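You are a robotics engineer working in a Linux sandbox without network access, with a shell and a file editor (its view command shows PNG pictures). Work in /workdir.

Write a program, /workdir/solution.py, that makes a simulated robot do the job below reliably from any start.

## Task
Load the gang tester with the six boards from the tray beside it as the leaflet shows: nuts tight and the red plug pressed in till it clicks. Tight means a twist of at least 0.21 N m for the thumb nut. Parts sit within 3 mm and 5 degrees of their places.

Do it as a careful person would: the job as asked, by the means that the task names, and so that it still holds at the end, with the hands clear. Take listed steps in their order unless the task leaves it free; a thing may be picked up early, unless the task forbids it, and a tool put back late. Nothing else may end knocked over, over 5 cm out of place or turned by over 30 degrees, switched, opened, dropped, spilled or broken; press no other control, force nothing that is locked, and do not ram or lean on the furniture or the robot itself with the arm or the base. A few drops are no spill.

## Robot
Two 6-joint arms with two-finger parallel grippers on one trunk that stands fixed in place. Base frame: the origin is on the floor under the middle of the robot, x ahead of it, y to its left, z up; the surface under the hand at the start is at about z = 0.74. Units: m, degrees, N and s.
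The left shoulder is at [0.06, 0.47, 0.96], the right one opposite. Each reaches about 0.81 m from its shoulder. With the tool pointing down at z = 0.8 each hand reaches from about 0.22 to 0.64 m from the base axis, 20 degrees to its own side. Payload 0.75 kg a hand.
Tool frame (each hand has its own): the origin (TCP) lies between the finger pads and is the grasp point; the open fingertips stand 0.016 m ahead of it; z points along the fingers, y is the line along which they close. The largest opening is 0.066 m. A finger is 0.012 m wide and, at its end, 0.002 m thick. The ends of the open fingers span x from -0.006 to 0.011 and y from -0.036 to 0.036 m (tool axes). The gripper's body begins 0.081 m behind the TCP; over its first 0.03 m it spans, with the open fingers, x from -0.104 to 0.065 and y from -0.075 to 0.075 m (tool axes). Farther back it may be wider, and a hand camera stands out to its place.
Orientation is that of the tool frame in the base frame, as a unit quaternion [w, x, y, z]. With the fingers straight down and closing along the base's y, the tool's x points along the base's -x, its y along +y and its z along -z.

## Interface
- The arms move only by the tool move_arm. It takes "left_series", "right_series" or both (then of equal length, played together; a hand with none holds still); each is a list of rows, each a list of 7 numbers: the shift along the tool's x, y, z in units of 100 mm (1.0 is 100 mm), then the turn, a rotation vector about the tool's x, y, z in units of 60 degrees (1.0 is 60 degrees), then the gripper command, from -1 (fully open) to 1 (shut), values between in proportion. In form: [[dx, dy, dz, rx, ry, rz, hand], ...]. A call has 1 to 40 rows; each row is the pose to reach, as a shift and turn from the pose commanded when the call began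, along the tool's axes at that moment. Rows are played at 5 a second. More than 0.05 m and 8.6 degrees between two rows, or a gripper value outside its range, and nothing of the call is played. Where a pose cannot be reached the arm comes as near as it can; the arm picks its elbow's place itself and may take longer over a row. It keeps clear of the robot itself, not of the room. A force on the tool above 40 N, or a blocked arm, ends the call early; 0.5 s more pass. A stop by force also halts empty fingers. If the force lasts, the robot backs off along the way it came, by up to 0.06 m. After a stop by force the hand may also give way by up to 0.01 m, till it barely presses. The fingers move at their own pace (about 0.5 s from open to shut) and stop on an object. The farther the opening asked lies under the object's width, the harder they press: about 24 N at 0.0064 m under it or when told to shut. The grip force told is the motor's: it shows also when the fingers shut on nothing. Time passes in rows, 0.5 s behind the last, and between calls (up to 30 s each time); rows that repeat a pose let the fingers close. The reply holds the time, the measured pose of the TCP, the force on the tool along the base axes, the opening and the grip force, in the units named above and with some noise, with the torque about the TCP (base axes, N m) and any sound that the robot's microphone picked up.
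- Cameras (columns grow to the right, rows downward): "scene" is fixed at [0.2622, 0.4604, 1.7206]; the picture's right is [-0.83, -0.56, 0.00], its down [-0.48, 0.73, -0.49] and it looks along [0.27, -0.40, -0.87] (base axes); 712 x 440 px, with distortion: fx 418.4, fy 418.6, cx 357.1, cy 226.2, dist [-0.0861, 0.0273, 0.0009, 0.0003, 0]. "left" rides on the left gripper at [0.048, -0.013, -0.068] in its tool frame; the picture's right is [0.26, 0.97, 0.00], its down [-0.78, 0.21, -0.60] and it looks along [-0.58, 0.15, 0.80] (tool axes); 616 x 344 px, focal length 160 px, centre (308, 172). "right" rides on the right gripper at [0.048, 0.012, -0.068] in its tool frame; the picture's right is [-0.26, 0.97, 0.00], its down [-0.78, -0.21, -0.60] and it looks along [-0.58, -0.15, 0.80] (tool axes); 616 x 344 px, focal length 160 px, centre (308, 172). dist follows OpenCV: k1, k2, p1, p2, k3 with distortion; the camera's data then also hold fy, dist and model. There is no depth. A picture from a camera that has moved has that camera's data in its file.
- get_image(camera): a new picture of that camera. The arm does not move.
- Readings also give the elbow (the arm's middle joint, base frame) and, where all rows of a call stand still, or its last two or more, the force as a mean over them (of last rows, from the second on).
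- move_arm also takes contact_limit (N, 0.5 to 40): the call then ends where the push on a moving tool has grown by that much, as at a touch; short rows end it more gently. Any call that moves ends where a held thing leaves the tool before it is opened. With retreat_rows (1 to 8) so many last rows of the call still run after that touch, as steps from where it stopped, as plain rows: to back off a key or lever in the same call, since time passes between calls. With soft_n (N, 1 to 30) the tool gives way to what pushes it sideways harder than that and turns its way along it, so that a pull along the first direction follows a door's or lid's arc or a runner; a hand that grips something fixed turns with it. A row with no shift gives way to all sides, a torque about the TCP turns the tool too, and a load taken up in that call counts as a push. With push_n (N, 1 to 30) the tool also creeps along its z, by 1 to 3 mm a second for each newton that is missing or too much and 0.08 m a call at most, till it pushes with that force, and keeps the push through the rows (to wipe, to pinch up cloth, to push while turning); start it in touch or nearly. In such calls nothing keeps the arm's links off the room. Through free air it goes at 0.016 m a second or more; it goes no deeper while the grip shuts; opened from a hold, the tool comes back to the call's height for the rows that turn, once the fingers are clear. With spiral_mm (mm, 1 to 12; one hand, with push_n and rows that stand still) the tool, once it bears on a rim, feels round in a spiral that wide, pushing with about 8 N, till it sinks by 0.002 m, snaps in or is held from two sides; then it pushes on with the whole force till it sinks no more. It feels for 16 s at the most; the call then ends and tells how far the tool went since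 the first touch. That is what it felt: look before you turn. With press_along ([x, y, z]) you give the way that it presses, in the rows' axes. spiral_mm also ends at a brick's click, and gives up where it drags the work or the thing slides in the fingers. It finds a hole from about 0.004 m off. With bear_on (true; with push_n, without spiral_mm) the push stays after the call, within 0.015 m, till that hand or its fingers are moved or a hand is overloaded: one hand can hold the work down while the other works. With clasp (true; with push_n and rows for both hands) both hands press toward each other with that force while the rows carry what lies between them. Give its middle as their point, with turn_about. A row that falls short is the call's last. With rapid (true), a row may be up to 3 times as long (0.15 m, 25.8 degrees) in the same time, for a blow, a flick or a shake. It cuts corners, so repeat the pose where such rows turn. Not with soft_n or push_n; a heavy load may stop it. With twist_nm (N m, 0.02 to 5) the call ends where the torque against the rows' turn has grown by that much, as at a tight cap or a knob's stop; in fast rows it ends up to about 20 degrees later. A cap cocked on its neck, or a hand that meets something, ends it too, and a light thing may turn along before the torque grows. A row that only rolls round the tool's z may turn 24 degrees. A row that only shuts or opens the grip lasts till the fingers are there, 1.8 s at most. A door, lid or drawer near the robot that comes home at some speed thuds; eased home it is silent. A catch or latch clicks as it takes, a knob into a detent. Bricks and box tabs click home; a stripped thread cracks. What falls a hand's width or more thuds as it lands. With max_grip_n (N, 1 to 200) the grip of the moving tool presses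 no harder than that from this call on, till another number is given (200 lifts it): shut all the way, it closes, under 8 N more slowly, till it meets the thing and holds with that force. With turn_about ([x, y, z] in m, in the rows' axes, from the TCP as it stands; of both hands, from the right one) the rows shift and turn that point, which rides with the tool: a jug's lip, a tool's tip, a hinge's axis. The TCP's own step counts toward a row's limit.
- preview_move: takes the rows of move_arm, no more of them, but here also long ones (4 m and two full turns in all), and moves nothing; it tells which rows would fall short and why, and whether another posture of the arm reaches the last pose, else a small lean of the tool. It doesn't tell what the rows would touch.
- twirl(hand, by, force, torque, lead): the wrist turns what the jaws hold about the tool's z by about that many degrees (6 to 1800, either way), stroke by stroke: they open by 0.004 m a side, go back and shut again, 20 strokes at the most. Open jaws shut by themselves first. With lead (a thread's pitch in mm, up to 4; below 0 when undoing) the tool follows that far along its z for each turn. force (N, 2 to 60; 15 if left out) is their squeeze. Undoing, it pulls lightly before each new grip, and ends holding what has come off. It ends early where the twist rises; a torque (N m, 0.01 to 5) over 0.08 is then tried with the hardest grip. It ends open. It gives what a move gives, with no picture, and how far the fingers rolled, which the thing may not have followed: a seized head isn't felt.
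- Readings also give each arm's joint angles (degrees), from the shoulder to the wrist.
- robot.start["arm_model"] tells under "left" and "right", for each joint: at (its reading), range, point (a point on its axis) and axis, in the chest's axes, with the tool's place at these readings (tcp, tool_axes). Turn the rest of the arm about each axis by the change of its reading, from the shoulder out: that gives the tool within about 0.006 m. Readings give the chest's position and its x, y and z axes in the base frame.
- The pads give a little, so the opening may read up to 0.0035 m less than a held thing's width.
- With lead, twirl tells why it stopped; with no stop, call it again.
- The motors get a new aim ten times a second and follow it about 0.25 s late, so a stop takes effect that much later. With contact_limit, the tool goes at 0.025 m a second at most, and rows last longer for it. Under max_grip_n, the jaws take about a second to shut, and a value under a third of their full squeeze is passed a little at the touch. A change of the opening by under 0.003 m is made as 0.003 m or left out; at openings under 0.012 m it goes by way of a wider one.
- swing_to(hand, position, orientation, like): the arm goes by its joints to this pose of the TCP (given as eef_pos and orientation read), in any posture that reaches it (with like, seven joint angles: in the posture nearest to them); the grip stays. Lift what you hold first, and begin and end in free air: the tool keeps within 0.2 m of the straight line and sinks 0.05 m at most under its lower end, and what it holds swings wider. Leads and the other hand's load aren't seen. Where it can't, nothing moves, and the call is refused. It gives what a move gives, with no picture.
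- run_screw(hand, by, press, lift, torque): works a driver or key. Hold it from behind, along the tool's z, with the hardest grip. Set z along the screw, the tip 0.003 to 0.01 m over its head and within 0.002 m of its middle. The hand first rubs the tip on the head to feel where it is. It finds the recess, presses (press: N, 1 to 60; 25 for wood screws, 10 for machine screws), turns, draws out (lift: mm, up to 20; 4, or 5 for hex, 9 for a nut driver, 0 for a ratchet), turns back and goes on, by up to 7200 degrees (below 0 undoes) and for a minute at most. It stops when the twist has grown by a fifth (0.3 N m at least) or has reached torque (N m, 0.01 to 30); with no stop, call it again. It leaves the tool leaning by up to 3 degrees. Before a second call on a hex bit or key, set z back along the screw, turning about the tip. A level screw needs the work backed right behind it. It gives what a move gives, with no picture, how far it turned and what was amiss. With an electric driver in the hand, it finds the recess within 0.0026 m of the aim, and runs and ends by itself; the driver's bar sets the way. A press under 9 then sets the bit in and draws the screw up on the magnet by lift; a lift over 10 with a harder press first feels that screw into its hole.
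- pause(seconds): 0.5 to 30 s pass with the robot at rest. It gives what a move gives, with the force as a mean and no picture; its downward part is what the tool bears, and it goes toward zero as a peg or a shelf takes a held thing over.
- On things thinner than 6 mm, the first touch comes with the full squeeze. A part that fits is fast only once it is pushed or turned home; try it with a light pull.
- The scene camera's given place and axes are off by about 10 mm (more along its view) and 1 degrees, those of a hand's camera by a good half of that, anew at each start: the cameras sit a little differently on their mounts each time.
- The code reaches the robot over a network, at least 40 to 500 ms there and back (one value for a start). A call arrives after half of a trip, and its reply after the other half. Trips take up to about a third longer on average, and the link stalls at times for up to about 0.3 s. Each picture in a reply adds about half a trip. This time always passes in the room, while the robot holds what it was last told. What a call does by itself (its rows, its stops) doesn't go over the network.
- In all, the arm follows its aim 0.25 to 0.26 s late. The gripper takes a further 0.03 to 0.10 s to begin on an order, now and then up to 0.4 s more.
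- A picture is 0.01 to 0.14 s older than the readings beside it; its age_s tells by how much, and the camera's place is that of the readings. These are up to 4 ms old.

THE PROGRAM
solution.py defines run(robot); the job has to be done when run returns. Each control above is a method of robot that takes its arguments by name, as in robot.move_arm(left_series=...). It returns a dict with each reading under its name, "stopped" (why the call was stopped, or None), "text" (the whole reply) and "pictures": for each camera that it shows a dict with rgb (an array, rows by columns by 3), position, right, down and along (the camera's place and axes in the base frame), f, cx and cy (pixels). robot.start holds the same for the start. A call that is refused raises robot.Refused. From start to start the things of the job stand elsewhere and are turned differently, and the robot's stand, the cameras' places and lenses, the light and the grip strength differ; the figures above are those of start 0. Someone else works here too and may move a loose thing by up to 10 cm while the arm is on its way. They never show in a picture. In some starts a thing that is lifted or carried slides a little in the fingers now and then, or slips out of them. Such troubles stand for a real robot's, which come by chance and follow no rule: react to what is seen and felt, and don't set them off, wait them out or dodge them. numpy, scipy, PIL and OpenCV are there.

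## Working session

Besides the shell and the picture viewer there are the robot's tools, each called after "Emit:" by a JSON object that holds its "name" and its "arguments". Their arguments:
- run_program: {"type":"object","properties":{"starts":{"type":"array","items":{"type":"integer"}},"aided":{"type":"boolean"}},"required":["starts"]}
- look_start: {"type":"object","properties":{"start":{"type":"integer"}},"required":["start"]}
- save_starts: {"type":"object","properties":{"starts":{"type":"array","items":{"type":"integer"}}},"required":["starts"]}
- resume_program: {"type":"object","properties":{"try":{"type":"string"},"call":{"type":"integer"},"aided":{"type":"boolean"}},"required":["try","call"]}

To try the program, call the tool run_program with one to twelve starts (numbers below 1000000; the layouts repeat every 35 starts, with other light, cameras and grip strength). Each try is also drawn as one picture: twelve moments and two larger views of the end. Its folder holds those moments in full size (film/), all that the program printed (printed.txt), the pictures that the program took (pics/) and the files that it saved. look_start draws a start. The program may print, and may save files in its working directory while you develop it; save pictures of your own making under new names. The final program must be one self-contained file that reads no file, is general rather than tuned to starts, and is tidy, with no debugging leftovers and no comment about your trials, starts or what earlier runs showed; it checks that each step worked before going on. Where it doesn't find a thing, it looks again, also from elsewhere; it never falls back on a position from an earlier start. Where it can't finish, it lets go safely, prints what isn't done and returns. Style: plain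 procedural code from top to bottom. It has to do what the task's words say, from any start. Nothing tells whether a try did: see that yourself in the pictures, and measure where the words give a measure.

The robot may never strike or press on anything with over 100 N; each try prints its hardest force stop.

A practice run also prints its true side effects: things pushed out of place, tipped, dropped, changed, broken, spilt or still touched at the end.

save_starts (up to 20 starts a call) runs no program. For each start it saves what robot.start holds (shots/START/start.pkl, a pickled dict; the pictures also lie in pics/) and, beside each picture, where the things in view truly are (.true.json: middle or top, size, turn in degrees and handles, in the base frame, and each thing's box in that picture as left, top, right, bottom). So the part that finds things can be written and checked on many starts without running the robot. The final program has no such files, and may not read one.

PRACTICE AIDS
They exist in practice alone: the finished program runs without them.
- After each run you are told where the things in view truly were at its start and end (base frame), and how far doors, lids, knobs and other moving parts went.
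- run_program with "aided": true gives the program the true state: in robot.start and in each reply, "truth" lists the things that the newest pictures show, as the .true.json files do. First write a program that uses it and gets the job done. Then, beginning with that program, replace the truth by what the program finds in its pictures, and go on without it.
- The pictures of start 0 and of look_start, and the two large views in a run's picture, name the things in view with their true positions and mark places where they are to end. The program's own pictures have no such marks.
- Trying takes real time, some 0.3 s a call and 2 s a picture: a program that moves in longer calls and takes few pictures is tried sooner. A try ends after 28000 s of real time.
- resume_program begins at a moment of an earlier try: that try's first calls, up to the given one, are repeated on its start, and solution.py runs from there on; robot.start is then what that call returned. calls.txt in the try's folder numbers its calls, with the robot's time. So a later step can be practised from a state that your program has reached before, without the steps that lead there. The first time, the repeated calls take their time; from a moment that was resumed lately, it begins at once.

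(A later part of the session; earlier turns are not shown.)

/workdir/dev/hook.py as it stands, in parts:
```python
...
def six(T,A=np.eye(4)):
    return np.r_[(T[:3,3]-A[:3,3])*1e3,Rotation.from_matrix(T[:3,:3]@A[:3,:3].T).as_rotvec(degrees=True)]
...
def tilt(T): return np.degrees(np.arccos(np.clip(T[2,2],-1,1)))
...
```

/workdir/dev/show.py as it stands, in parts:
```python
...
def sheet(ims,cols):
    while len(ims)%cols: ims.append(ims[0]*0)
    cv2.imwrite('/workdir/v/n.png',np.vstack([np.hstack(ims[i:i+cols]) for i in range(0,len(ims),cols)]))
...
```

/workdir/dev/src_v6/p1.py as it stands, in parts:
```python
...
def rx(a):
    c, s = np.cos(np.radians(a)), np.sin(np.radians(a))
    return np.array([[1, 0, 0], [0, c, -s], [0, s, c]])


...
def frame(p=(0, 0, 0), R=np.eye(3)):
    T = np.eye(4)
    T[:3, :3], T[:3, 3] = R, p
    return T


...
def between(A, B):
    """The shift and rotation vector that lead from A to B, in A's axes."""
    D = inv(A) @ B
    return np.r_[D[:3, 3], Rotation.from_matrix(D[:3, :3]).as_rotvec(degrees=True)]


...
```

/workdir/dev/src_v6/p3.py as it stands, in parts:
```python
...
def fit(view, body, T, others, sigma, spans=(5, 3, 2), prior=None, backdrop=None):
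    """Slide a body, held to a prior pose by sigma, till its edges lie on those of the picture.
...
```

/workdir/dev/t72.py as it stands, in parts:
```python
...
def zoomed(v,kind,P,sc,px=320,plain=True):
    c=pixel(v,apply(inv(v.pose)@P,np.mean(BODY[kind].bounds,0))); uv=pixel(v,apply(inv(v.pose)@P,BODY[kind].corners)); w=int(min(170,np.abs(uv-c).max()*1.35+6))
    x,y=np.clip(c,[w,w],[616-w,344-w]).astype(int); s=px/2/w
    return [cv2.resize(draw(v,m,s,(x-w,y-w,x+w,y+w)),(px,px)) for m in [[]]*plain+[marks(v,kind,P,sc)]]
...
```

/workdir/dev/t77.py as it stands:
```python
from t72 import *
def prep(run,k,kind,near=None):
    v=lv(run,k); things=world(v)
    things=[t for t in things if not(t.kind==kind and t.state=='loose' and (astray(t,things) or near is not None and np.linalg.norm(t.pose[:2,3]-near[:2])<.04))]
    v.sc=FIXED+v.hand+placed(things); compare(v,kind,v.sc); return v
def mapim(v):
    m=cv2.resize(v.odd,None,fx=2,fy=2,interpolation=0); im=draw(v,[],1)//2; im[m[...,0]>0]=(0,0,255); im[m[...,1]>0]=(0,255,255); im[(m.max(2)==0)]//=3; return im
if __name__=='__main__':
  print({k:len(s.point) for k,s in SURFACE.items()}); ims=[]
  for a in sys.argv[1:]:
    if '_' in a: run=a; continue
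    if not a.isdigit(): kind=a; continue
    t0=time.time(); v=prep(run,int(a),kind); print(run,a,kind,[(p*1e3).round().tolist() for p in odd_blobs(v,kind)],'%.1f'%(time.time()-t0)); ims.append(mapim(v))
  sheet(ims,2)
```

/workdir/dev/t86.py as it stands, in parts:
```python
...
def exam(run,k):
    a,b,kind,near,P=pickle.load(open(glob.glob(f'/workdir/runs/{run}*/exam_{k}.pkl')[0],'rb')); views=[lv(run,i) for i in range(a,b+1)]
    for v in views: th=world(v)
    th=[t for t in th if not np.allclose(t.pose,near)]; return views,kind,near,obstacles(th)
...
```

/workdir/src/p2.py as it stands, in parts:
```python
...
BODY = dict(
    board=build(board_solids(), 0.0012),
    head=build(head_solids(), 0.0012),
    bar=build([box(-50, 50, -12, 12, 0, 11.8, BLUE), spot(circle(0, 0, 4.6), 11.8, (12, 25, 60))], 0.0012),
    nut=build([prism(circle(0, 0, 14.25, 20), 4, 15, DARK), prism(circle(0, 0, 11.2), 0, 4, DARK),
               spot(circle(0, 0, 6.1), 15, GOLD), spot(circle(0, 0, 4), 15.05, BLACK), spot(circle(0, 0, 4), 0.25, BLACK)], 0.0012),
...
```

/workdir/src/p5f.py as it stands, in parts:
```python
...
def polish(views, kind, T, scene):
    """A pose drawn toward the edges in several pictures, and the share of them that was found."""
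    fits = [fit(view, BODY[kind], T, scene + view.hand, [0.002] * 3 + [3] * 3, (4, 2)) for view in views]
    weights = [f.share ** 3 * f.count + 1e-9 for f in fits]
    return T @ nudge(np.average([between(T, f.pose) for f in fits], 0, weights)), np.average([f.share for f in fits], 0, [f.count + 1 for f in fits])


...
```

```bash
cd /workdir && cat src/p8.py
```

```text
# ---------------------------------------------------------------- looking about

# Where a hand looks from (base frame, for the right hand): x, y, z, yaw, pitch, roll.
LOOKOUTS = [(0.47, -0.12, 1.0, 20, 35, 170), (0.36, 0.0, 0.92, 25, 28, 170), (0.50, -0.08, 0.93, 30, 10, 0),
            (0.56, -0.33, 0.97, 5, 35, 185), (0.44, -0.36, 0.98, 5, 25, 185)]
REST = (0.36, -0.40, 1.0, 0, 15, 190)


def connect(robot, name, side):
    arm = Record(robot=robot, name=name, side=side, grip=-1.0, load=None, held=None, heard='',
                 base=None, error=np.zeros(len(ERROR)), doubt=np.diag(ERROR ** 2),
                 seen_at=np.zeros(6), balance=np.ones(3, np.float32))
    note(arm, robot.start)
    anchor(arm)
    return arm


def posture(arm, x, y, z, yaw, pitch, roll):
    return inverse(arm.side, tool_pose([x, arm.side * y, z], arm.side * yaw, pitch, arm.side * roll))


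def parked(arm):
    return np.abs(arm.q - posture(arm, *REST)).max() < 5


def park(arm, things):
    if not parked(arm):
        travel(arm, things, posture(arm, *REST))


def look(arm, things):
    view = snap(arm)
    load = [(BODY[arm.load.kind], locate(arm) @ arm.held)] if arm.load else []
    view.placed = learn(arm, view, placed(things) + load)
    view.hand = fingers(locate(arm), arm.gap)
    return view


def update_all(things, view):
    for kind in LOOKS:
        update(things, view, kind)


def calibrate(arm):
    """Look the table over, and learn from that where the camera sits on the hand and how the arm errs. Gives the pictures."""
    views = []
    for lookout in LOOKOUTS:
        play(arm, [posture(arm, *lookout)])
        views.append(snap(arm))
    play(arm, [posture(arm, *REST)])
    arm.eye = max((find_fingers(view) for view in views), key=lambda f: f[0])[1]
    if not find_tester(arm, views) or not any([learn(arm, view) for view in views]):
        raise Trouble('the tester is not in sight')
    for view in views:
        T = locate(arm, view.q)
        view.pose, view.hand = T @ arm.eye, fingers(T, view.gap)
    return views


def survey(arms, things):
    """Pictures from where the hand is, and then from one place after another, never quite the same."""
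    arms = sorted(arms, key=parked)
    yield look(arms[0], things)
    for (arm, other), lookout in product((arms, arms[::-1]), LOOKOUTS):
        with suppress(Trouble):
            park(other, things)
            arm.grip = -1.0
            travel(arm, things, posture(arm, *lookout + np.random.uniform([-0.03, -0.03, 0, -10, 0, 0], [0.02, 0.03, 0.02, 10, 5, 0])))
            yield look(arm, things)


def viewpoints(arm, things, thing):
    """Up to three postures from which a hand sees a thing closely: from above, and from sides that lie well apart."""
    p, size = apply(thing.pose, middle(thing.kind)[:3, 3]), LOOKS[thing.kind][1]
    rim, options, chosen = p + [(x, y, size / 2) for x, y in circle(0, 0, size, 6)], [], []
    for yaw, pitch, roll in product(np.arange(0, 360, 30) + np.random.uniform(0, 30), (8, 25, 42, 58), (0, 180)):
        T = tool_pose(p, yaw, pitch, roll) @ frame([-0.025, 0, -0.045 - 1.5 * size])
        cost, eye = stance(arm, T, 0.02), Record(pose=T @ arm.eye, f=1, centre=0)
        if cost < 5 and clearance([(PALM, T)] + fingers(T, 0.066), obstacles(things), 0.013) > 0.012:
            sight = apply(inv(eye.pose), rim)
            hidden = np.mean(cast(eye, obstacles(things, thing), pixel(eye, sight))[0] < np.linalg.norm(sight, axis=1) - 0.01)
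            options.append(Record(cost=cost / 20 + hidden, q=joints(arm, T), way=unit(eye.pose[:3, 3] - p)))
    while options and len(chosen) < 3:
        chosen.append(max(options, key=lambda o: min([np.linalg.norm(o.way - c.way) for c in chosen], default=o.way[2]) - o.cost))
    return chosen


def examine(arms, things, thing):
    """Look at a thing from close by to learn how it lies, and forget it if it is not there."""
    def worth(option):
        arm, chosen = option
        return 2 + np.std([c.way for c in chosen], 0).sum() - sum(c.cost for c in chosen) / 3 - parked(arm) / 4 if chosen else 0

    (arm, chosen), views = max(((arm, viewpoints(arm, things, thing)) for arm in arms), key=worth), []
    for spot in chosen:
        with suppress(Trouble):
            park(arms[arm is arms[0]], things)
            arm.grip = -1.0
            travel(arm, things, spot.q)
            views.append(look(arm, things))
    pose = identify(views, thing.kind, thing.pose, obstacles(things, thing)) if views else None
    thing.pose, thing.state, thing.sure = pose, 'fallen', True
    things[:] = [t for t in things if t.pose is not None]


def take_stock(arms, things, kind):
    """Look about and examine what shows, till no thing of a kind is missing or in doubt."""
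    if not lost(things, kind) and all(thing.sure for thing in loose(things, kind)):
        return
    tried = []
    for view in survey(arms, things):
        update_all(things, view)
        for thing in [t for t in loose(things, kind) if not t.sure]:
            examine(arms, things, thing)
        if lost(things, kind):
            compare(view, kind, obstacles(things) + view.hand)
            for p in odd_blobs(view, kind)[:2]:
                if lost(things, kind) and all(np.linalg.norm(p - q) > 0.025 for q in tried):
                    tried.append(p)
                    things.append(Record(kind=kind, state='fallen', merit=1, view=None, pose=frame(p) @ inv(middle(kind))))
                    examine(arms, things, things[-1])
        if not lost(things, kind):
            return


# ---------------------------------------------------------------- taking up and setting down

PRESS, CATCH = 6, 0.005


def fit_load(arm, view, scene):
    """Fit the load to a picture: as it was held, unless its having slid fits clearly better, the more so in a flat view."""
    body, T = BODY[arm.load.kind], locate(arm)
    slips = [T @ frame([0.002 * x, 0, 0.002 * z], ry(5 * a)) @ arm.held for x, z, a in product(range(-6, 7), range(-6, 7), range(-3, 4))]
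    starts = [T @ arm.held, slips[search(view, body, T @ arm.held, scene, slips).argmax()]]
    pinched = np.abs(arm.held[1, :3])
    sigma = np.r_[0.004 - 0.0033 * pinched, 0.7 + 5.3 * pinched]
    kept = fit(view, body, starts[0], scene, np.minimum(sigma, [0.0007] * 3 + [0.7] * 3), (3, 2, 2))
    slid = max((fit(view, body, S, scene, sigma, (3, 2, 2)) for S in starts), key=lambda f: f.share)
    flatness = max(0, 0.45 - abs(unit(apply(inv(kept.pose), view.pose[:3, 3]))[2]))
    return kept if slid.share < kept.share + 20 / (kept.count + 100) - 0.04 + flatness / 2 else slid


def check_load(arm, things):
    """Measure how the load sits in the fingers, and give its pose."""
    view = look(arm, things)
    found = fit_load(arm, view, FIXED + view.hand + placed(things))
    if found.share > 0.55 and found.count > 40:
        arm.held = inv(locate(arm)) @ found.pose
    return locate(arm) @ arm.held


def clear_off(arm, things):
    """Open the hand and lift it clear. What it held counts as missing."""
    if arm.load:
        arm.load.merit, arm.load = 0, None
    things[:] = [t for t in things if t.merit > 0]
    set_fingers(arm, opening(arm.gap) if arm.gap > 0.012 else 0.066)
    play(arm, upward(arm, arm.q, max(0.01, 0.15 - locate(arm)[2, 3])))


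def sighted(things, view, thing, expected):
    """The thing's pose as this picture shows it, turned as expected."""
    if thing.state == 'fallen':
        follow(things, view, thing)
    if thing.view is not view:
        thing.merit = 0
        raise Trouble(f'a {thing.kind} is not where it was')
    seen = min(alike(thing.kind, resting(thing.pose)), key=lambda T: np.abs(between(expected, T)[3:]).max())
    seen = seen @ frame(R=rz(-between(expected, seen)[5])) if thing.kind == 'nut' else seen
    if apart(seen, expected) > 0.015 or np.abs(between(expected, seen)[3:]).max() > 10:
        raise Trouble(f'a {thing.kind} has moved')
    return seen


def reach(arm, things, grip):
    """Bring the fingers to just above their place at a thing, steering by the pictures. Gives the thing's pose."""
    thing = grip.thing
    arm.grip = 1 - opening(grip.width) / 0.033
    travel(arm, things, within_reach(arm, raised(grip.source @ grip.G, 0.04)))
    thing.merit = 1
    view = look(arm, things)
    update_all(things, view)
    source = sighted(things, view, thing, grip.source)
    if crowding(grip.width - 0.003, raised(source @ grip.G, TOUCH), obstacles(things, thing)) == np.inf:
        raise Trouble(f'no room to take a {thing.kind}')
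    slide(arm, raised(source @ grip.G, 0.015))
    view = look(arm, things)
    update(things, view, thing.kind)
    return sighted(things, view, thing, source)


def drag(arm, things, move):
    """Draw a thing along under the fingertips."""
    T = raised(reach(arm, things, move) @ move.G, -TOUCH)
    slide(arm, T, 0.006, True)
    play(arm, [arm.goal] + straight(arm, T, frame(move.shift) @ T), 0.006, True, PRESS)
    move.thing.pose, move.thing.merit = frame(move.shift) @ move.thing.pose, 1
    ease(arm)
    clear_off(arm, things)


def pick(arm, things, grip):
    thing, source = grip.thing, reach(arm, things, grip)
    goal = raised(source @ grip.G, -0.0025 * (thing.kind == 'board'))
    slide(arm, goal, 0.006)
    miss = (goal - locate(arm))[:3, 3]
    if np.linalg.norm(miss * [1, 1, 0.7]) > 0.0035:
        slide(arm, frame(miss / 2) @ goal, 0.006)
    if (locate(arm) - goal)[2, 3] > 0.0055:
        raise Trouble(f'the fingers do not get down beside a {thing.kind}')
    ease(arm)
    set_fingers(arm, 0)
    if not -0.005 < arm.gap - grip.width < 0.002:
        raise Trouble(f'the fingers missed a {thing.kind}')
    held = inv(locate(arm)) @ source
    arm.load, thing.state = thing, 'held'
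    arm.held = frame(held[:3, 3] * [1, 0, 1], inv(grip.G)[:3, :3])
    play(arm, upward(arm, arm.q, 0.03), 0.012)
    check_load(arm, things)


def standing_off(kind, P, target):
    """How far the highest corner of a thing stands above its place."""
    corners = BODY[kind].corners * [1, 1, 0]
    return (apply(P, corners) - apply(target, corners))[:, 2].max()


def seated(kind, P, target, extra=0):
    return (standing_off(kind, P, target) < GRASP[kind].play + extra and apart(P, target) < 0.002 + extra
            and np.abs(between(target, P)[3:]).max() < 11)


def settle(arm, things, target):
    """Press the load lightly onto its place, steer it by the pictures and work it about till it drops in."""
    kind, shift = arm.load.kind, np.zeros(2)
    entry = height = GRASP[kind].entry
    for turn in range(7):
        depth = max(0, height - 0.002)
        ring = circle(*shift, min(0.001 + 0.0004 * turn, 0.003 if height else 0.0015), 8) if turn else []
        goals = [target @ frame([x, y, depth]) @ inv(arm.held) for x, y in [shift] + ring + [shift]]
        down = straight(arm, locate(arm, arm.goal), goals[0])
        play(arm, down + [within_reach(arm, T) for T in goals[1:]], 0.004, True, [0] * len(down) + [PRESS] * len(goals[1:]))
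        P = check_load(arm, things)
        if seated(kind, P, target):
            return True
        off = between(target, P)
        if off[2] > entry + 0.008:
            raise Trouble(f'something is in the way of a {kind}')
        shift, height = np.clip(shift - 0.6 * off[:2], -0.005, 0.005), off[2] if off[2] > entry - 0.003 else 0
    return False


def press_home(arm):
    """Push the load straight down, harder and harder, till it clicks."""
    q = joints(arm, raised(locate(arm), -0.002))
    for push in range(9, 36, 3):
        if arm.force[2] < 32 and not clicked(arm):
            play(arm, [q], 0.004, True, push)
    return clicked(arm)


def clicked(arm):
    return 'snap' in arm.heard or 'click' in arm.heard


def approach(arm, things, target):
    """Bring the load to just above its place."""
    height = GRASP[arm.load.kind].entry + HOVER
    travel(arm, things, within_reach(arm, raised(target @ inv(arm.held), height + 0.02), 30))
    check_load(arm, things)
    slide(arm, raised(target @ inv(arm.held), height))
    check_load(arm, things)


def inspect(view, thing, things, target):
    """Fit a thing where it was let go. Where the picture agrees as well with its standing over the target, that holds."""
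    body, scene = BODY[thing.kind], FIXED + view.hand + placed(things, thing)
    free = fit(view, body, thing.pose, scene, [0.01] * 3 + [5] * 3)
    over = fit(view, body, target, scene, [0.001, 0.001, 0.005, 2, 2, 3])
    return over if over.share > free.share - 0.04 else free


def release(arm, things, target):
    """Let go, back off, and see where the thing has come to lie. If it doesn't show, it counts as missing."""
    thing = arm.load
    thing.pose, thing.state, thing.merit, arm.load = locate(arm) @ arm.held, 'loose', 1, None
    ease(arm)
    set_fingers(arm, opening(arm.gap))
    play(arm, upward(arm, arm.q, 0.03), 0.012)
    found = inspect(look(arm, things), thing, things, target)
    thing.pose = found.pose
    if found.share < 0.55:
        thing.merit = 0
        raise Trouble(f'a {thing.kind} does not show where it was let go')


def set_down(arm, things, target):
    approach(arm, things, target)
    slide(arm, raised(target @ inv(arm.held), -0.003), 0.006, True)
    if target[2, 2] > UPRIGHT:
        return release(arm, things, target)
    ease(arm)
    clear_off(arm, things)


def fit_in(arm, things, target):
    """Seat the load and let it go. The plug first rests on its catch and is then pressed home."""
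    kind, arm.heard = arm.load.kind, ''
    rest = raised(target, CATCH * (kind == 'plug'))
    for _ in range(3):
        approach(arm, things, rest)
        T = raised(target @ inv(arm.held), 0.005)
        if crowding(arm.gap - 0.003, T, obstacles(things)) == np.inf or joints(arm, T)[2] < 25:
            raise Trouble(f'a {kind} has slid too far in the fingers')
        if settle(arm, things, rest) and (kind != 'plug' or press_home(arm)):
            return release(arm, things, target)
    raise Trouble(f'a {kind} does not go in')
```

```bash
cd /workdir && cat src/p8n.py src/p9.py; cat dev/hook.py dev/chaos.py dev/ex16.py
```

```text
# ---------------------------------------------------------------- turning a nut

TURNING, LEAD, TWIST = raised(grip_pose('nut', 0, 0, 42, 0), 0.0015), 0.00125, 0.3


def stroke(arm, centre):
    """The headings, clockwise, over which the hand can turn a nut."""
    outward = centre - apply(arm.base, shoulder(arm.side))
    headings = np.degrees(np.arctan2(outward[1], outward[0])) + np.arange(60, -61, -2)
    return [a for a in headings if joints(arm, frame(centre, rz(a)) @ TURNING)[2] > 41]


def facing(arm):
    return heading(locate(arm) @ inv(TURNING))


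def swing(arm, centre, last, **options):
    """Turn the hand about the upright through a point, on to a heading."""
    first = facing(arm)
    headings = np.linspace(first, last, int(abs(last - first) / 7.5) + 2)
    play(arm, [joints(arm, frame(centre, rz(a)) @ TURNING) for a in headings], touching=True, **options)


def turn_nut(arm, nut, first, last):
    """Grip a nut, turn it, let go and go back. Tells whether its twist ended the stroke."""
    width, centre, stalled = GRASP['nut'].ways[0][2], nut.pose[:3, 3], False
    set_fingers(arm, 0)
    if abs(arm.gap - width) > 0.003:
        raise Trouble('the fingers missed a nut')
    try:
        swing(arm, centre, last, push=3 * (centre[2] > BAR_TOP + 0.006), twist_nm=TWIST)
    except Trouble as trouble:
        stalled = 'torque' in str(trouble)
        if not stalled:
            raise
    nut.pose = frame([*centre[:2], max(BAR_TOP, centre[2] - LEAD * (first - facing(arm)) / 360)])
    set_fingers(arm, opening(width))
    anchor(arm)
    swing(arm, nut.pose[:3, 3], first)
    return stalled


def gauge(arm, things, nut):
    """Measure how high a nut stands on its stud."""
    view = look(arm, things)
    scene = FIXED + view.hand + placed(things, nut)
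    found = max((fit(view, BODY['nut'], raised(nut.pose, h), scene, [0.0005, 0.0005, 0.004, 0.1, 0.1, 0.1]) for h in (-0.003, 0, 0.003)),
                key=lambda f: f.share)
    if found.share > 0.47:
        nut.pose = frame([*nut.pose[:2, 3], found.pose[2, 3]])


def tighten(arm, things, nut):
    """Run a nut down stroke by stroke. Tells whether it is tight: down on the bar, its twist has ended three strokes."""
    headings, stalled, stalls = stroke(arm, nut.pose[:3, 3]), False, 0
    start, arm.grip = frame(nut.pose[:3, 3], rz(headings[0])) @ TURNING, 1 - opening(GRASP['nut'].ways[0][2]) / 0.033
    travel(arm, things, within_reach(arm, raised(start, 0.025)))
    look(arm, things)
    slide(arm, start)
    for count in range(40):
        if stalled or count % 6 == 0:
            gauge(arm, things, nut)
        stalls += stalled and nut.pose[2, 3] < BAR_TOP + 0.0012
        if stalls == 3:
            break
        stalled = turn_nut(arm, nut, headings[0], headings[-1])
    play(arm, upward(arm, arm.q, 0.03), 0.012)
    return stalls == 3


# ---------------------------------------------------------------- the job

def recover(arm, things):
    """Get the hand empty and clear after a step that didn't work."""
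    for attempt in range(4):
        try:
            if not arm.load or arm.gap < 0.012 or attempt > 1:
                return clear_off(arm, things)
            play(arm, upward(arm, arm.q, 0.02), 0.012)
            return set_down(arm, things, laying(arm, things))
        except Trouble as trouble:
            print(trouble)


def carry_out(arms, things, move, seat):
    """Make one move. After anything but a plain carry that went well, the thing is in doubt."""
    arm, thing = move.arm, move.thing
    try:
        park(arms[arm is arms[0]], things)
        if move.width < 0:
            drag(arm, things, move)
        else:
            pick(arm, things, move)
            target = laying(arm, things) if move.target is None else move.target
            (fit_in if apart(target, seat) < 0.01 else set_down)(arm, things, target)
        thing.sure = move.target is not None
    except Trouble as trouble:
        print(trouble)
        recover(arm, things)
        thing.sure = False


def occupants(arms, things, kind, seat):
    """The loose things that have been seen to sit in a seat, with their true poses. The plug must have clicked."""
    pairs = product(loose(things, kind), alike(kind, seat))
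    if kind == 'plug':
        return [(thing, seat) for thing, T in pairs if any(map(clicked, arms)) and apart(thing.pose, T) < 0.008]
    return [(thing, T) for thing, T in pairs if seated(kind, thing.pose, T, 0.0006)]


def install(arms, things, kind, seat):
    """Fill one seat. Gives the thing that sits there."""
    patience = 24
    while patience > 0:
        take_stock(arms, things, kind)
        if not occupants(arms, things, kind, seat):
            move = plan(arms, things, kind, alike(kind, seat))
            patience -= 1 if move else 6
            if move:
                carry_out(arms, things, move, seat)
            else:
                things[:] = [t for t in things if t.kind != kind or t.state == 'set']
        for thing, pose in occupants(arms, things, kind, seat):
            thing.state, thing.pose = 'set', pose
            return thing
    raise Trouble(f'no {kind} could be seated')


def fasten(arms, things, nut):
    """Tighten a nut with the arm that has the longer stroke there."""
    other, arm = sorted(arms, key=lambda a: len(stroke(a, nut.pose[:3, 3])))
    for _ in range(3):
        try:
            park(other, things)
            if tighten(arm, things, nut):
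                return
        except Trouble as trouble:
            print(trouble)
            recover(arm, things)
    raise Trouble('a nut does not get tight')


def prepare(robot):
    left, right = arms = [connect(robot, 'left', -1), connect(robot, 'right', 1)]
    play(left, [posture(left, *REST)])
    views = calibrate(right) + calibrate(left)
    leaflet = max(map(find_leaflet, views[::len(LOOKOUTS)]), key=lambda f: f.share)
    things = [fixture('leaflet', leaflet.pose), fixture('stand', nudge(right.error[18:24]) @ right.base)]
    for view, kind in product(views, LOOKS):
        update(things, view, kind, thorough=True)
    for view in survey(arms, things) if any(lost(things, kind) for kind in LOOKS) else ():
        update_all(things, view)
        if not any(lost(things, kind) for kind in LOOKS):
            break
    for thing in things:
        thing.sure = True
    return arms, things


def run(robot):
    arms, things, steps = [], [], seats()
    try:
        arms, things = prepare(robot)
        while steps:
            kind, seat = steps[0]
            thing = install(arms, things, kind, seat)
            if kind == 'nut':
                fasten(arms, things, thing)
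            steps.pop(0)
    except (Trouble, robot.Refused) as trouble:
        print(trouble)
    for arm in arms:
        with suppress(Trouble, robot.Refused):
            if arm.load:
                recover(arm, things)
            arm.grip = -1.0
            park(arm, things)
    for kind, seat in steps:
        print(f'not done: the {kind} at x = {seat[0, 3]:.3f}, y = {seat[1, 3]:.3f} of the tester')
    if not steps:
        print('done: boards, heads and bars seated, nuts tight, plug clicked in')


# ---- dev hooks
import pickle,time,copy,json,os,traceback
np.set_printoptions(linewidth=220,suppress=True,precision=1)
LOGF=open('log.txt','w'); NV=[0]; MM=np.array([1e3,1e3,1e3,1,1,1]); NOW=[0]; TRUTH=[None]; NC=[0]; TARGET=[np.eye(4)]
def log(*a): print('%6.1f'%NOW[0],*a,file=LOGF,flush=True)
def six(T,A=np.eye(4)):
    return np.r_[(T[:3,3]-A[:3,3])*1e3,Rotation.from_matrix(T[:3,:3]@A[:3,:3].T).as_rotvec(degrees=True)]
def wrap(name):
    def deco(f):
        if name in globals():
            g=globals()[name]; globals()[name]=lambda *a,**k: f(g,*a,**k)
    return deco
class Spy:
    def __init__(s,r): s.r=r; s.start=r.start; s.Refused=r.Refused
    def __getattr__(s,n):
        f=getattr(s.r,n)
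        def call(**k):
            NC[0]+=1
            try: out=f(**k)
            except s.Refused as e: log('REFUSED',n,e); raise
            NOW[0]=out.get('t',NOW[0])
            if n=='move_arm': MOVE[0]=out
            if out.get('truth'): TRUTH[0]=out['truth']
            txt=' '.join(l for l in out.get('text','').split('\n') if not l.startswith(('left_','right_','chest','t:')))
            if any('sound' in k or 'hear' in k for k in out): log('KEYS',[(k,out[k]) for k in out if 'sound' in k or 'hear' in k])
            if out.get('stopped') or any(w in out.get('text','') for w in('sound','click','thud','crack','short','heard')) or n not in('move_arm','get_image','swing_to'): log('TEXT',n,'|',txt[:400])
            return out
        return call
NAMES=dict(board='board',head='head',bar='bar',nut='nut',plug='plug')
def true_of(kind,P):
    tr=TRUTH[0]
    if not tr: return ''
    tr=tr['things'] if isinstance(tr,dict) else tr
    c=[(np.array(t['centre'])-[.5585,-.0298,.74],t) for t in tr if NAMES[kind] in t['name']]
    if not c: return ''
    p,t=min(c,key=lambda c:np.linalg.norm(c[0]-P[:3,3]))
    return 'TRUE %s y%d t%d'%((p*1e3).round(1),t['yaw'],t['tilt']) if np.linalg.norm(p-P[:3,3])<.04 else 'TRUE far'
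@wrap('slide')
def _(g,arm,T,*a,**k):
    A=locate(arm); g(arm,T,*a,**k); log('  slide',arm.name[0],'by',six(T,A)[:3],'err',six(locate(arm),T),'F',arm.force)
@wrap('travel')
def _(g,arm,things,q,*a,**k):
    t0=time.process_time(); g(arm,things,q,*a,**k); T=locate(arm,q); log('  travel',arm.name[0],(T[:3,3]*1e3).round(),'err',six(locate(arm),T),'q',arm.q.round(),'cpu %.1f'%(time.process_time()-t0))
@wrap('set_fingers')
def _(g,arm,gap,**k):
    A=locate(arm); g(arm,gap,**k); log('  fingers %.0f ->%.1f'%(gap*1e3,arm.gap*1e3),'moved',six(locate(arm),A)[:3],'F',arm.force)
@wrap('look')
def _(g,arm,things):
    A=locate(arm); v=g(arm,things); NV[0]+=1; arm.innov=six(locate(arm),A); arm.placed=v.placed
    if not arm.load: log('  look',NV[0],'call',NC[0],v.placed,arm.innov[:3])
    os.makedirs('views',exist_ok=True)
    pickle.dump(dict(rgb=np.clip(v.rgb,0,255).astype(np.uint8),pose=v.pose,T=locate(arm),gap=float(arm.gap),held=arm.held,load=arm.load and arm.load.kind,name=arm.name,q=arm.q,truth=TRUTH[0],
                     things=[(t.kind,t.state,t.pose) for t in things if t.state!='held']),open('views/%d.pkl'%NV[0],'wb'))
    return v
@wrap('check_load')
def _(g,arm,things):
    H=arm.held; P=g(arm,things); f=FOUND[0]
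    log('  load v%d'%NV[0],'+' if arm.placed else '-','%.2f/%d'%(f.share,f.count),'slip',(between(H,arm.held)*MM)[[0,2,4]],'off',six(P,TARGET[0]),'up %.1f'%(1e3*standing_off(arm.load.kind,P,TARGET[0])),'Fz %.0f'%arm.force[2],true_of(arm.load.kind,P)); return P
@wrap('release')
def _(g,arm,things,*a):
    t=arm.load
    try: return g(arm,things,*a)
    finally: f=FOUND[0]; log('RELEASED',t.kind,'%.2f/%d'%(f.share,f.count),six(t.pose,a[0]),'up %.1f'%(1e3*standing_off(t.kind,t.pose,a[0])),true_of(t.kind,t.pose))
FOUND=[None]
for _n in('fit_load','inspect'):
    @wrap(_n)
    def _(g,*a): FOUND[0]=g(*a); return FOUND[0]
@wrap('identify')
def _(g,views,kind,near,scene):
    t0=time.process_time(); P=g(views,kind,near,scene); w=[unit(v.pose[:3,3]-near[:3,3]) for v in views]
    pickle.dump((NV[0]-len(views)+1,NV[0],kind,near,P),open('exam_%d.pkl'%NV[0],'wb'))
    log('EXAM v%d'%NV[0],kind,six(near)[:3].round(),'apart',[round(np.degrees(np.arccos(np.clip(w[i]@w[i-1],-1,1)))) for i in range(len(w))],None if P is None else ((apply(P,middle(kind)[:3,3])*1e3).round(),'tilt %.0f'%tilt(P),'%.2f %.2f'%(polish(views,kind,P,scene)[1],agreement(views,kind,P))),true_of(kind,near if P is None else P),'cpu %.1f'%(time.process_time()-t0)); return P
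@wrap('follow')
def _(g,things,view,thing):
    P=thing.pose; g(things,view,thing); log('  follow v%d'%NV[0],thing.view is view,six(thing.pose,P),'%.2f'%agreement([view],thing.kind,thing.pose))
@wrap('odd_blobs')
def _(g,view,kind):
    r=g(view,kind); log('  blobs',kind,[(p*1e3).round().tolist() for p in r]); return r
@wrap('drag')
def _(g,arm,things,move):
    g(arm,things,move); log('RESULT drag')
@wrap('survey')
def _(g,*a): log('SURVEY'); return g(*a)
@wrap('update_all')
def _(g,things,view):
    old={id(t):t.pose for t in things}; keep=list(things); t0=time.process_time(); g(things,view)
    log('  update',''.join('%s%d '%(k,len(loose(things,k))) for k in LOOKS),'new',[(t.kind,six(t.pose)[[0,1,2,5]].round().tolist()) for t in things if id(t) not in old and t.kind!='tray' and NV[0]],'gone',[t.kind for t in keep if t.merit==0],'cpu %.1f'%(time.process_time()-t0))
def desc(o):
    if o is None or o.cost==np.inf: return None
    if o.width<0: return 'DRAG %s c%.1f from %s by %s'%(o.arm.name[0],o.cost,six(o.source)[:3].round(),(o.shift*1e3).round())
    if o.target is None: return 'RIGHT %s c%.1f from %s tilt %.0f hand %.0f camup %.1f w%.0f'%(o.arm.name[0],o.cost,six(o.source)[:3].round(),tilt(o.source),180-tilt(o.source@o.G),(o.source@o.G)[2,0],o.width*1e3)
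    z=o.G[:3,2]; return '%s c%.1f p%.0f %s from %s to %s'%(o.arm.name[0],o.cost,np.degrees(np.arctan2(z[0],-z[2])),'flip' if o.G[1,1]<0 else '',six(o.source)[[0,1,2,5]].round(),six(o.target)[[0,1,2,5]].round())
@wrap('plan')
def _(g,arms,things,kind,*a):
    t0=time.process_time(); o=g(arms,things,kind,*a); log('PLAN',kind,desc(o),'call',NC[0],'cpu %.1f'%(time.process_time()-t0))
    if o and getattr(o,'target',None) is not None: TARGET[0]=o.target
    return o
def tilt(T): return np.degrees(np.arccos(np.clip(T[2,2],-1,1)))
@wrap('laying')
def _(g,arm,things):
    t0=time.process_time(); P=g(arm,things); TARGET[0]=P; log('LAYING',six(P)[:3].round(),'tilt %.0f hand %.0f'%(tilt(P),180-tilt(P@inv(arm.held))),'cpu %.1f'%(time.process_time()-t0)); return P
@wrap('recover')
def _(g,*a,**k):
    log('TROUBLE',traceback.format_exc().strip().split('\n')[-1]); return g(*a,**k)
def save_state(arms,things,tag):
    ts=[Record(**{**vars(t),'view':None}) for t in things]
    pickle.dump(([{**{k:v for k,v in vars(a).items() if k!='robot'},'load':next((c for c,t in zip(ts,things) if t is a.load),None)} for a in arms],ts,NC[0]),open('state_%s.pkl'%tag,'wb')); log('STATE',tag,'call',NC[0],'cpu %.0f real %.0f'%(time.process_time(),time.time()-T0))
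def load_state(robot,path):
    A,things,NC[0]=pickle.load(open(path,'rb')); [vars(t).setdefault('sure',True) for t in things]; return [Record(robot=robot,**{'heard':'',**a}) for a in A],things
T0=time.time()
job=run
SEAT=[0]
@wrap('install')
def _(g,arms,things,kind,seat):
    k=[i for i,(a,b) in enumerate(seats()) if np.allclose(b,seat)][0]
    if k==0: log([(t.kind,six(t.pose)[[0,1,2,5]].round().tolist()) for t in things])
    save_state(arms,things,k); return g(arms,things,kind,seat)
@wrap('gauge')
def _(g,arm,things,nut):
    z=nut.pose[2,3]; r=g(arm,things,nut); log('  gauge %.1f -> %.1f'%(z*1e3,nut.pose[2,3]*1e3),r,true_of('nut',nut.pose)); return r
@wrap('swing')
def _(g,arm,centre,last,**k):
    first=facing(arm); st=''
    try: g(arm,centre,last,**k)
    except Trouble as t: st='STALL'; raise
    finally:
        if k: log('  swing %.0f>%.0f at %.0f %s gap %.1f Tz %.2f'%(first,last,facing(arm),st or 'free',arm.gap*1e3,MOVE[0][arm.name+'_torque'][2]),'F',arm.force,'err',six(locate(arm),frame(centre,rz(facing(arm)))@TURNING)[:3])
MOVE=[None]
@wrap('tighten')
def _(g,arm,things,nut):
    r=g(arm,things,nut); log('RESULT tighten',arm.name,r,'%.1f'%(nut.pose[2,3]*1e3)); return r
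@wrap('press_home')
def _(g,arm):
    r=g(arm); log('RESULT press',r,arm.heard,'F',arm.force); return r
def main(robot): job(robot)
def find_state(robot,pattern):
    import glob
    c=[]
    for f in glob.glob('/workdir/runs/%s/state_*.pkl'%pattern):
        A,things,n=pickle.load(open(f,'rb'))
        c.append((sum(np.abs(forward(a['side'],a['q'])[:3,3]-robot.start[a['name']+'_eef_pos']).sum() for a in A),f))
    log('RESUME',min(c)); return min(c)[1]
def resume(pattern):
    global main
    def main(robot):
        global prepare,seats
        path=find_state(robot,pattern); arms,things=load_state(robot,path); first=int(path.split('_')[-1][:-4]); NOW[0]=robot.start['t']
        if not any(t.kind=='leaflet' for t in things): things.append(fixture('leaflet',pickle.load(open('/workdir/dev/leaflets.pkl','rb'))[path.split('/')[-2]]))
        prepare=lambda robot:(arms,things)
        ALL=seats; calls=[0]
        def some():
            calls[0]+=1; return ALL()[first:] if calls[0]==1 else ALL()
        seats=some; job(robot)
def run(robot):
    robot=Spy(robot)
    try: main(robot)
    except Exception: log(traceback.format_exc()); print(traceback.format_exc()[-400:])
class Stop(BaseException): pass
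LIMIT=[1e9]
_call=Spy.__getattr__
def _ga(s,n):
    if NOW[0]>LIMIT[0]: log('LIMIT'); raise Stop
    return _call(s,n)
Spy.__getattr__=_ga
_run=run
def run(robot):
    try: _run(robot)
    except Stop: pass
CH=Record(armed=False,n=0,p=1.0,most=99,rng=np.random.default_rng(int(time.time()*1e3)%100000+os.getpid()))
@wrap('approach')
def _(g,arm,things,target):
    CH.armed=CH.route and CH.n<CH.most and CH.rng.random()<CH.p; CH.route=False
    try: g(arm,things,target)
    finally: CH.armed=False
CH.route=False
@wrap('pick')
def _(g,arm,things,move):
    g(arm,things,move); CH.route=move.target is not None
@wrap('send')
def _(g,arm,aims,**k):
    if not(CH.armed and arm.load and len(aims)>5): return g(arm,aims,**k)
    CH.armed=False; CH.n+=1; r=CH.rng; g(arm,aims[:int(r.uniform(.25,.85)*(len(aims)-2))+1]); A=arm.aim
    lean=np.degrees(np.arctan2(A[2,0],-A[2,2])); turn=np.array([r.uniform(-25,25),np.clip(lean+r.choice([-1,1])*r.uniform(25,55),-50,60)-lean,0])*[1,1,1]
    best=max((raised(A,.04)@nudge(np.r_[0,0,0,turn*[1,s,1]]) for s in(1,-1)),key=lambda T:-T[2,2] if -T[2,2]<.5 else 1+r.random())
    d=between(raised(A,.04),best); g(arm,[raised(A,.02),raised(A,.04)]+[raised(A,.04)@nudge(d*f) for f in np.linspace(.1,1,10)])
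    P=locate(arm)@arm.held; arm.grip=-1.; g(arm,[arm.aim]*4); arm.grip=1.; g(arm,[arm.aim]*3); anchor(arm)
    log('DROP',CH.n,arm.load.kind,'at',six(P)[:3].round(),'tilt %.0f'%tilt(P)); raise Trouble('the held thing left the tool')
def ticket():
    for i in range(1000):
        try: os.close(os.open('/workdir/dev/tickets/%d'%i,os.O_CREAT|os.O_EXCL)); return i
        except FileExistsError: pass
def juggle(PLANS):
    global main
    def main(robot):
        todo=PLANS[ticket()%len(PLANS)]; log('RESULT todo',todo); arms,things=prepare(robot)
        for kind,n in todo:
            S=[s for k,s in seats() if k==kind]; S=S[1:] if kind=='board' else S; CH.n=0; idle=0
            while idle<7:
                take_stock(arms,things,kind); seat=S[CH.rng.integers(len(S))]; move=plan(arms,things,kind,alike(kind,seat)); before=CH.n
                if move and getattr(move,'target',None) is not None and CH.n>=n: break
                if move: carry_out(arms,things,move,seat)
                else: things[:]=[t for t in things if t.kind!=kind or t.state=='set']
                idle=0 if CH.n>before else idle+1+3*(move is None)
            log('RESULT juggle',kind,CH.n,'stuck' if idle>=7 else 'ok')
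LIMIT[0]=1300
juggle([[('plug',7)],[('board',7)],[('head',7)],[('nut',7)]])
```

```bash
cd /workdir && cat dev/t89.py; echo -----; cat dev/t90.py; echo -----; cat dev/t86.py; echo ----; cat dev/t87.py; echo ----; cat dev/core.py; cat dev/show.py; cat dev/sub.py; cat mk.sh
```

```text
from t86 import *
views,kind,near,sc=exam('032_start5',42)
for c in((-.25,.09),(-.21,.03)):
    k=[i for i,(b,T) in enumerate(sc) if b is BODY['head'] and np.linalg.norm(T[:2,3]-c)<.015][0]; near=sc[k][1]; s=sc[:k]+sc[k+1:]
    print('single',[round(refit(v,Record(kind=kind,pose=near,state='loose'),s+v.hand).share,2) for v in views])
    for v in views: compare(v,kind,s+v.hand)
    for T in any_pose(views,kind,apply(near,middle(kind)[:3,3]),s)[:8:2]+[near]:
        T,sh=polish(views,kind,T,s); T,sh=polish(views,kind,T,s); print('  tilt %.0f %.2f %.2f'%(tilt(T),sh,agreement(views,kind,T)))
for run,k,kind in(('032_start8',4,'nut'),('032_start8',5,'nut'),('032_start0',62,'board'),('032_start0',72,'board'),('032_start0',11,'board'),('032_start5',39,'head')):
    v=lv(run,k); th=world(v); compare(v,kind,obstacles(th)+v.hand); print(run,k,[(p*1e3).round().tolist() for p in odd_blobs(v,kind)])
-----
from t86 import *
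for f in sorted(glob.glob('../runs/02[5-9]*/state_0.pkl')):
    A,th,n=pickle.load(open(f,'rb'))
    for kind in LOOKS:
        L=sorted([t for t in th if t.kind==kind],key=lambda t:-t.merit)
        if len(L)!=NUMBER[kind]: print(f[8:19],kind,[((t.pose[:2,3]*1e3).round().tolist(),round(t.merit)) for t in L])
views,kind,near,sc=exam('032_start5',42); ims=[]
c=(-.25,.09); k=[i for i,(b,T) in enumerate(sc) if b is BODY['head'] and np.linalg.norm(T[:2,3]-c)<.015][0]; near=sc[k][1]; s=sc[:k]+sc[k+1:]
T=near@frame([0,0,.019],rx(180))
for i in range(3): T,sh=polish(views,kind,T,s)
print(T[:3,3],sh)
for v in views:
    f=fit(v,BODY[kind],T,s+v.hand,[.002]*3+[3]*3); ims+=zoomed(v,kind,f.pose,s+v.hand,330); print(f.share,f.count)
v=lv('032_start5',27); th=world(v)
sheet(ims,4)
-----
from t72 import *
from t77 import mapim
def exam(run,k):
    a,b,kind,near,P=pickle.load(open(glob.glob(f'/workdir/runs/{run}*/exam_{k}.pkl')[0],'rb')); views=[lv(run,i) for i in range(a,b+1)]
    for v in views: th=world(v)
    th=[t for t in th if not np.allclose(t.pose,near)]; return views,kind,near,obstacles(th)
def allex(run): return [(d.split('/')[-2],int(d.split('_')[-1][:-4])) for d in sorted(glob.glob(f'/workdir/runs/{run}*/exam_*.pkl'),key=lambda d:(d.split('/')[-2],int(d.split('_')[-1][:-4])))]
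def report(run,k,ims=None):
    views,kind,near,sc=exam(run,k); t0=time.time(); P=identify(views,kind,near,sc)
    print(run[4:],k,kind,'%.0fs'%(time.time()-t0),'None' if P is None else 'tilt %.0f %s %.2f %.2f %s'%(tilt(P),(apply(P,middle(kind)[:3,3])*1e3).round(),polish(views,kind,P,sc)[1],agreement(views,kind,P),truth(views[1],kind,P)),flush=True)
    if ims is not None:
        for v in views: ims+=zoomed(v,kind,near if P is None else P,sc+v.hand,200)
if __name__=='__main__':
    ims=[]
    for a in sys.argv[1:]:
        if not a.isdigit() or a[0]=='0': run=a
        else: report(run,int(a),ims)
    sheet(ims,6)
----
from t86 import *
import multiprocessing as mp
cv2.setNumThreads(1)
def go(x): report(*x)
with mp.Pool(2) as p: p.map(go,[x for r in sys.argv[1:] for x in allex(r)],1)
----
import sys,pickle,json,glob,os,time
sys.path.insert(0,'/workdir/dev')
from zoom import *
for _f in sorted(glob.glob('/workdir/src/p*.py')): exec(compile(open(_f).read(),_f,'exec'))
np.set_printoptions(linewidth=200,suppress=True,precision=2)
def draw(view,items,s=2,crop=None,gamma=.7):
    im=cv2.resize(np.clip(view.rgb,0,255).astype(np.uint8)[...,::-1],None,fx=s,fy=s,interpolation=cv2.INTER_CUBIC); im=(255*(im/255.)**gamma).astype(np.uint8)
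    for uv,c in items:
        for u in uv: cv2.circle(im,tuple(np.round((u+.5)*s*8-4).astype(int).tolist()),7,c,-1,cv2.LINE_AA,3)
    if crop: im=im[int(crop[1]*s):int(crop[3]*s),int(crop[0]*s):int(crop[2]*s)]
    return im
def picpose(p): return frame(p['position'],Rotation.from_matrix(np.array([p['right'],p['down'],p['along']]).T).as_matrix())
def read_pose(r,h): return frame(r[h+'_eef_pos'],Rotation.from_quat(np.roll(r[h+'_orientation'],-1)).as_matrix())
def mkview(rgb,pose): return Record(rgb=rgb.astype(np.float32),pose=pose,f=159.5,centre=np.array([307.5,171.5]),slopes={})
SIDE={'left':-1,'right':1}
def ortho(view,T,z,x0,x1,y0,y1,res=.0005,gamma=.6,tick=.02):
    xs=np.arange(x1,x0,-res); ys=np.arange(y1,y0,-res); X,Y=np.meshgrid(xs,ys,indexing='ij')
    uv=pixel(view,apply(inv(view.pose)@T,np.c_[X.ravel(),Y.ravel(),np.full(X.size,z)])).reshape(*X.shape,2).astype(np.float32)
    im=cv2.remap(view.rgb,uv[...,0],uv[...,1],cv2.INTER_CUBIC); im=(255*(np.clip(im,0,255)/255)**gamma).astype(np.uint8)[...,::-1].copy()
    for x in np.arange(np.ceil(x0/tick),x1/tick)*tick:
        u=int((x1-x)/res); cv2.line(im,(0,u),(8,u),(0,0,255)); cv2.putText(im,'%d'%round(x*1e3),(10,u+4),0,.35,(0,0,255))
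    for y in np.arange(np.ceil(y0/tick),y1/tick)*tick:
        u=int((y1-y)/res); cv2.line(im,(u,0),(u,8),(0,0,255)); cv2.putText(im,'%d'%round(y*1e3),(u-10,20),0,.35,(0,0,255))
    return im
def truths(n):
    th=json.load(open(f'shots/{n}/pics/000_scene.true.json'))['things']; return th
def lv(run,k):
    d=pickle.load(open(glob.glob(f'/workdir/runs/{run}*/views/{k}.pkl')[0],'rb')); v=mkview(d['rgb'],d['pose']); v.d=Record(**d); return v
from core import *
def show(run,k,s=1.5,crop=None):
    v=lv(run,k); d=v.d; hand=fingers(d.T,d.gap); ts=[(BODY[t[0]],t[2]) for t in d.things]
    load=[(BODY[d.load],d.T@d.held)] if d.load else []
    items=[(outline(v,TESTER,np.eye(4),hand+ts+load+[(TABLE,np.eye(4))]).uv,(0,255,0))]
    for b in load: items.append((outline(v,*b,FIXED+hand+ts).uv,(0,0,255)))
    for t,b in zip(d.things,ts):
        if t[1]=='loose' or t[0]=='tray': items.append((outline(v,*b,FIXED+hand+[o for o in ts if o is not b]).uv,(255,0,255)))
    im=draw(v,items,s,crop); cv2.putText(im,'%s v%d'%(run[4:],k),(5,15),0,.5,(0,0,255),1); return im
def sheet(ims,cols):
    while len(ims)%cols: ims.append(ims[0]*0)
    cv2.imwrite('/workdir/v/n.png',np.vstack([np.hstack(ims[i:i+cols]) for i in range(0,len(ims),cols)]))
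if __name__=='__main__':
    s=float(sys.argv[1]); cols=int(sys.argv[2]); ims=[]
    for a in sys.argv[3:]:
        if '_' in a: run=a
        else: ims.append(show(run,int(a),s))
    sheet(ims,cols)
def sub(f,a,b):
    f='/workdir/src/%s.py'%f if f[0]=='p' and len(f)<4 else f
    s=open(f).read(); assert s.count(a)==1,(f,a,s.count(a)); open(f,'w').write(s.replace(a,b))
#!/bin/sh
# mk.sh [extra files]: build solution.py from src (+ dev extras)
cat /workdir/src/p*.py "$@" > /workdir/solution.py; python -m py_compile /workdir/solution.py
```

```bash
cd /workdir/dev && cat t72.py | head -40; cat > t91.py <<'E'
from t86 import *
views,kind,near,sc=exam('032_start5',42); ims=[]
c=(-.25,.09); k=[i for i,(b,T) in enumerate(sc) if b is BODY['head'] and np.linalg.norm(T[:2,3]-c)<.015][0]; near=sc[k][1]; s=sc[:k]+sc[k+1:]
T=near@frame([0,0,.019],rx(180))
for i in range(3): T,sh=polish(views,kind,T,s)
print(T[:3,3],sh,tilt(T))
for v in views:
    f=fit(v,BODY[kind],T,s+v.hand,[.002]*3+[3]*3); ims+=zoomed(v,kind,f.pose,s+v.hand,500); print(f.share,f.count,six(f.pose,T) if 'six' in globals() else between(T,f.pose))
sheet(ims[0::2]+ims[1::2],3)
E
python t91.py
```

```text
from t71 import *
def marks(v,kind,P,sc):
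    e=outline(v,BODY[kind],P,sc); t,c=measure(v,e,2); ok=(c>.2)&(np.abs(((t-e.uv)*e.normal).sum(1))<1)
    return [(e.uv[ok],(0,255,0)),(e.uv[~ok],(0,0,255))]
def zoomed(v,kind,P,sc,px=320,plain=True):
    c=pixel(v,apply(inv(v.pose)@P,np.mean(BODY[kind].bounds,0))); uv=pixel(v,apply(inv(v.pose)@P,BODY[kind].corners)); w=int(min(170,np.abs(uv-c).max()*1.35+6))
    x,y=np.clip(c,[w,w],[616-w,344-w]).astype(int); s=px/2/w
    return [cv2.resize(draw(v,m,s,(x-w,y-w,x+w,y+w)),(px,px)) for m in [[]]*plain+[marks(v,kind,P,sc)]]
if __name__=='__main__':
  ims=[]; P=None
  for k in(51,50,52,57):
    v=lv('029_start4',k); things=world(v); sc=FIXED+v.hand+placed(things)
    if P is None: P=any_pose(v,'board',np.array([-.019,.191,0]),sc).pose
    f=max((fit(v,BODY['board'],S,sc,leeway(P)) for S in(P,slid_to_fit(v,'board',P,sc,4,4)[1])),key=lambda f:f.share); print(f.share,f.count); ims+=zoomed(v,'board',f.pose,sc)
  sheet(ims,4)
[-0.25  0.09  0.02] 0.6839609298120085 177.05958798557668
0.6851211072664359 578 [ 0.    0.   -0.   -0.44  0.6  -0.05]
0.7216828478964401 309 [-0.   -0.    0.    0.98 -3.06 -0.09]
0.6749049429657795 526 [ 0.   -0.    0.   -0.39  1.81  0.14]
```

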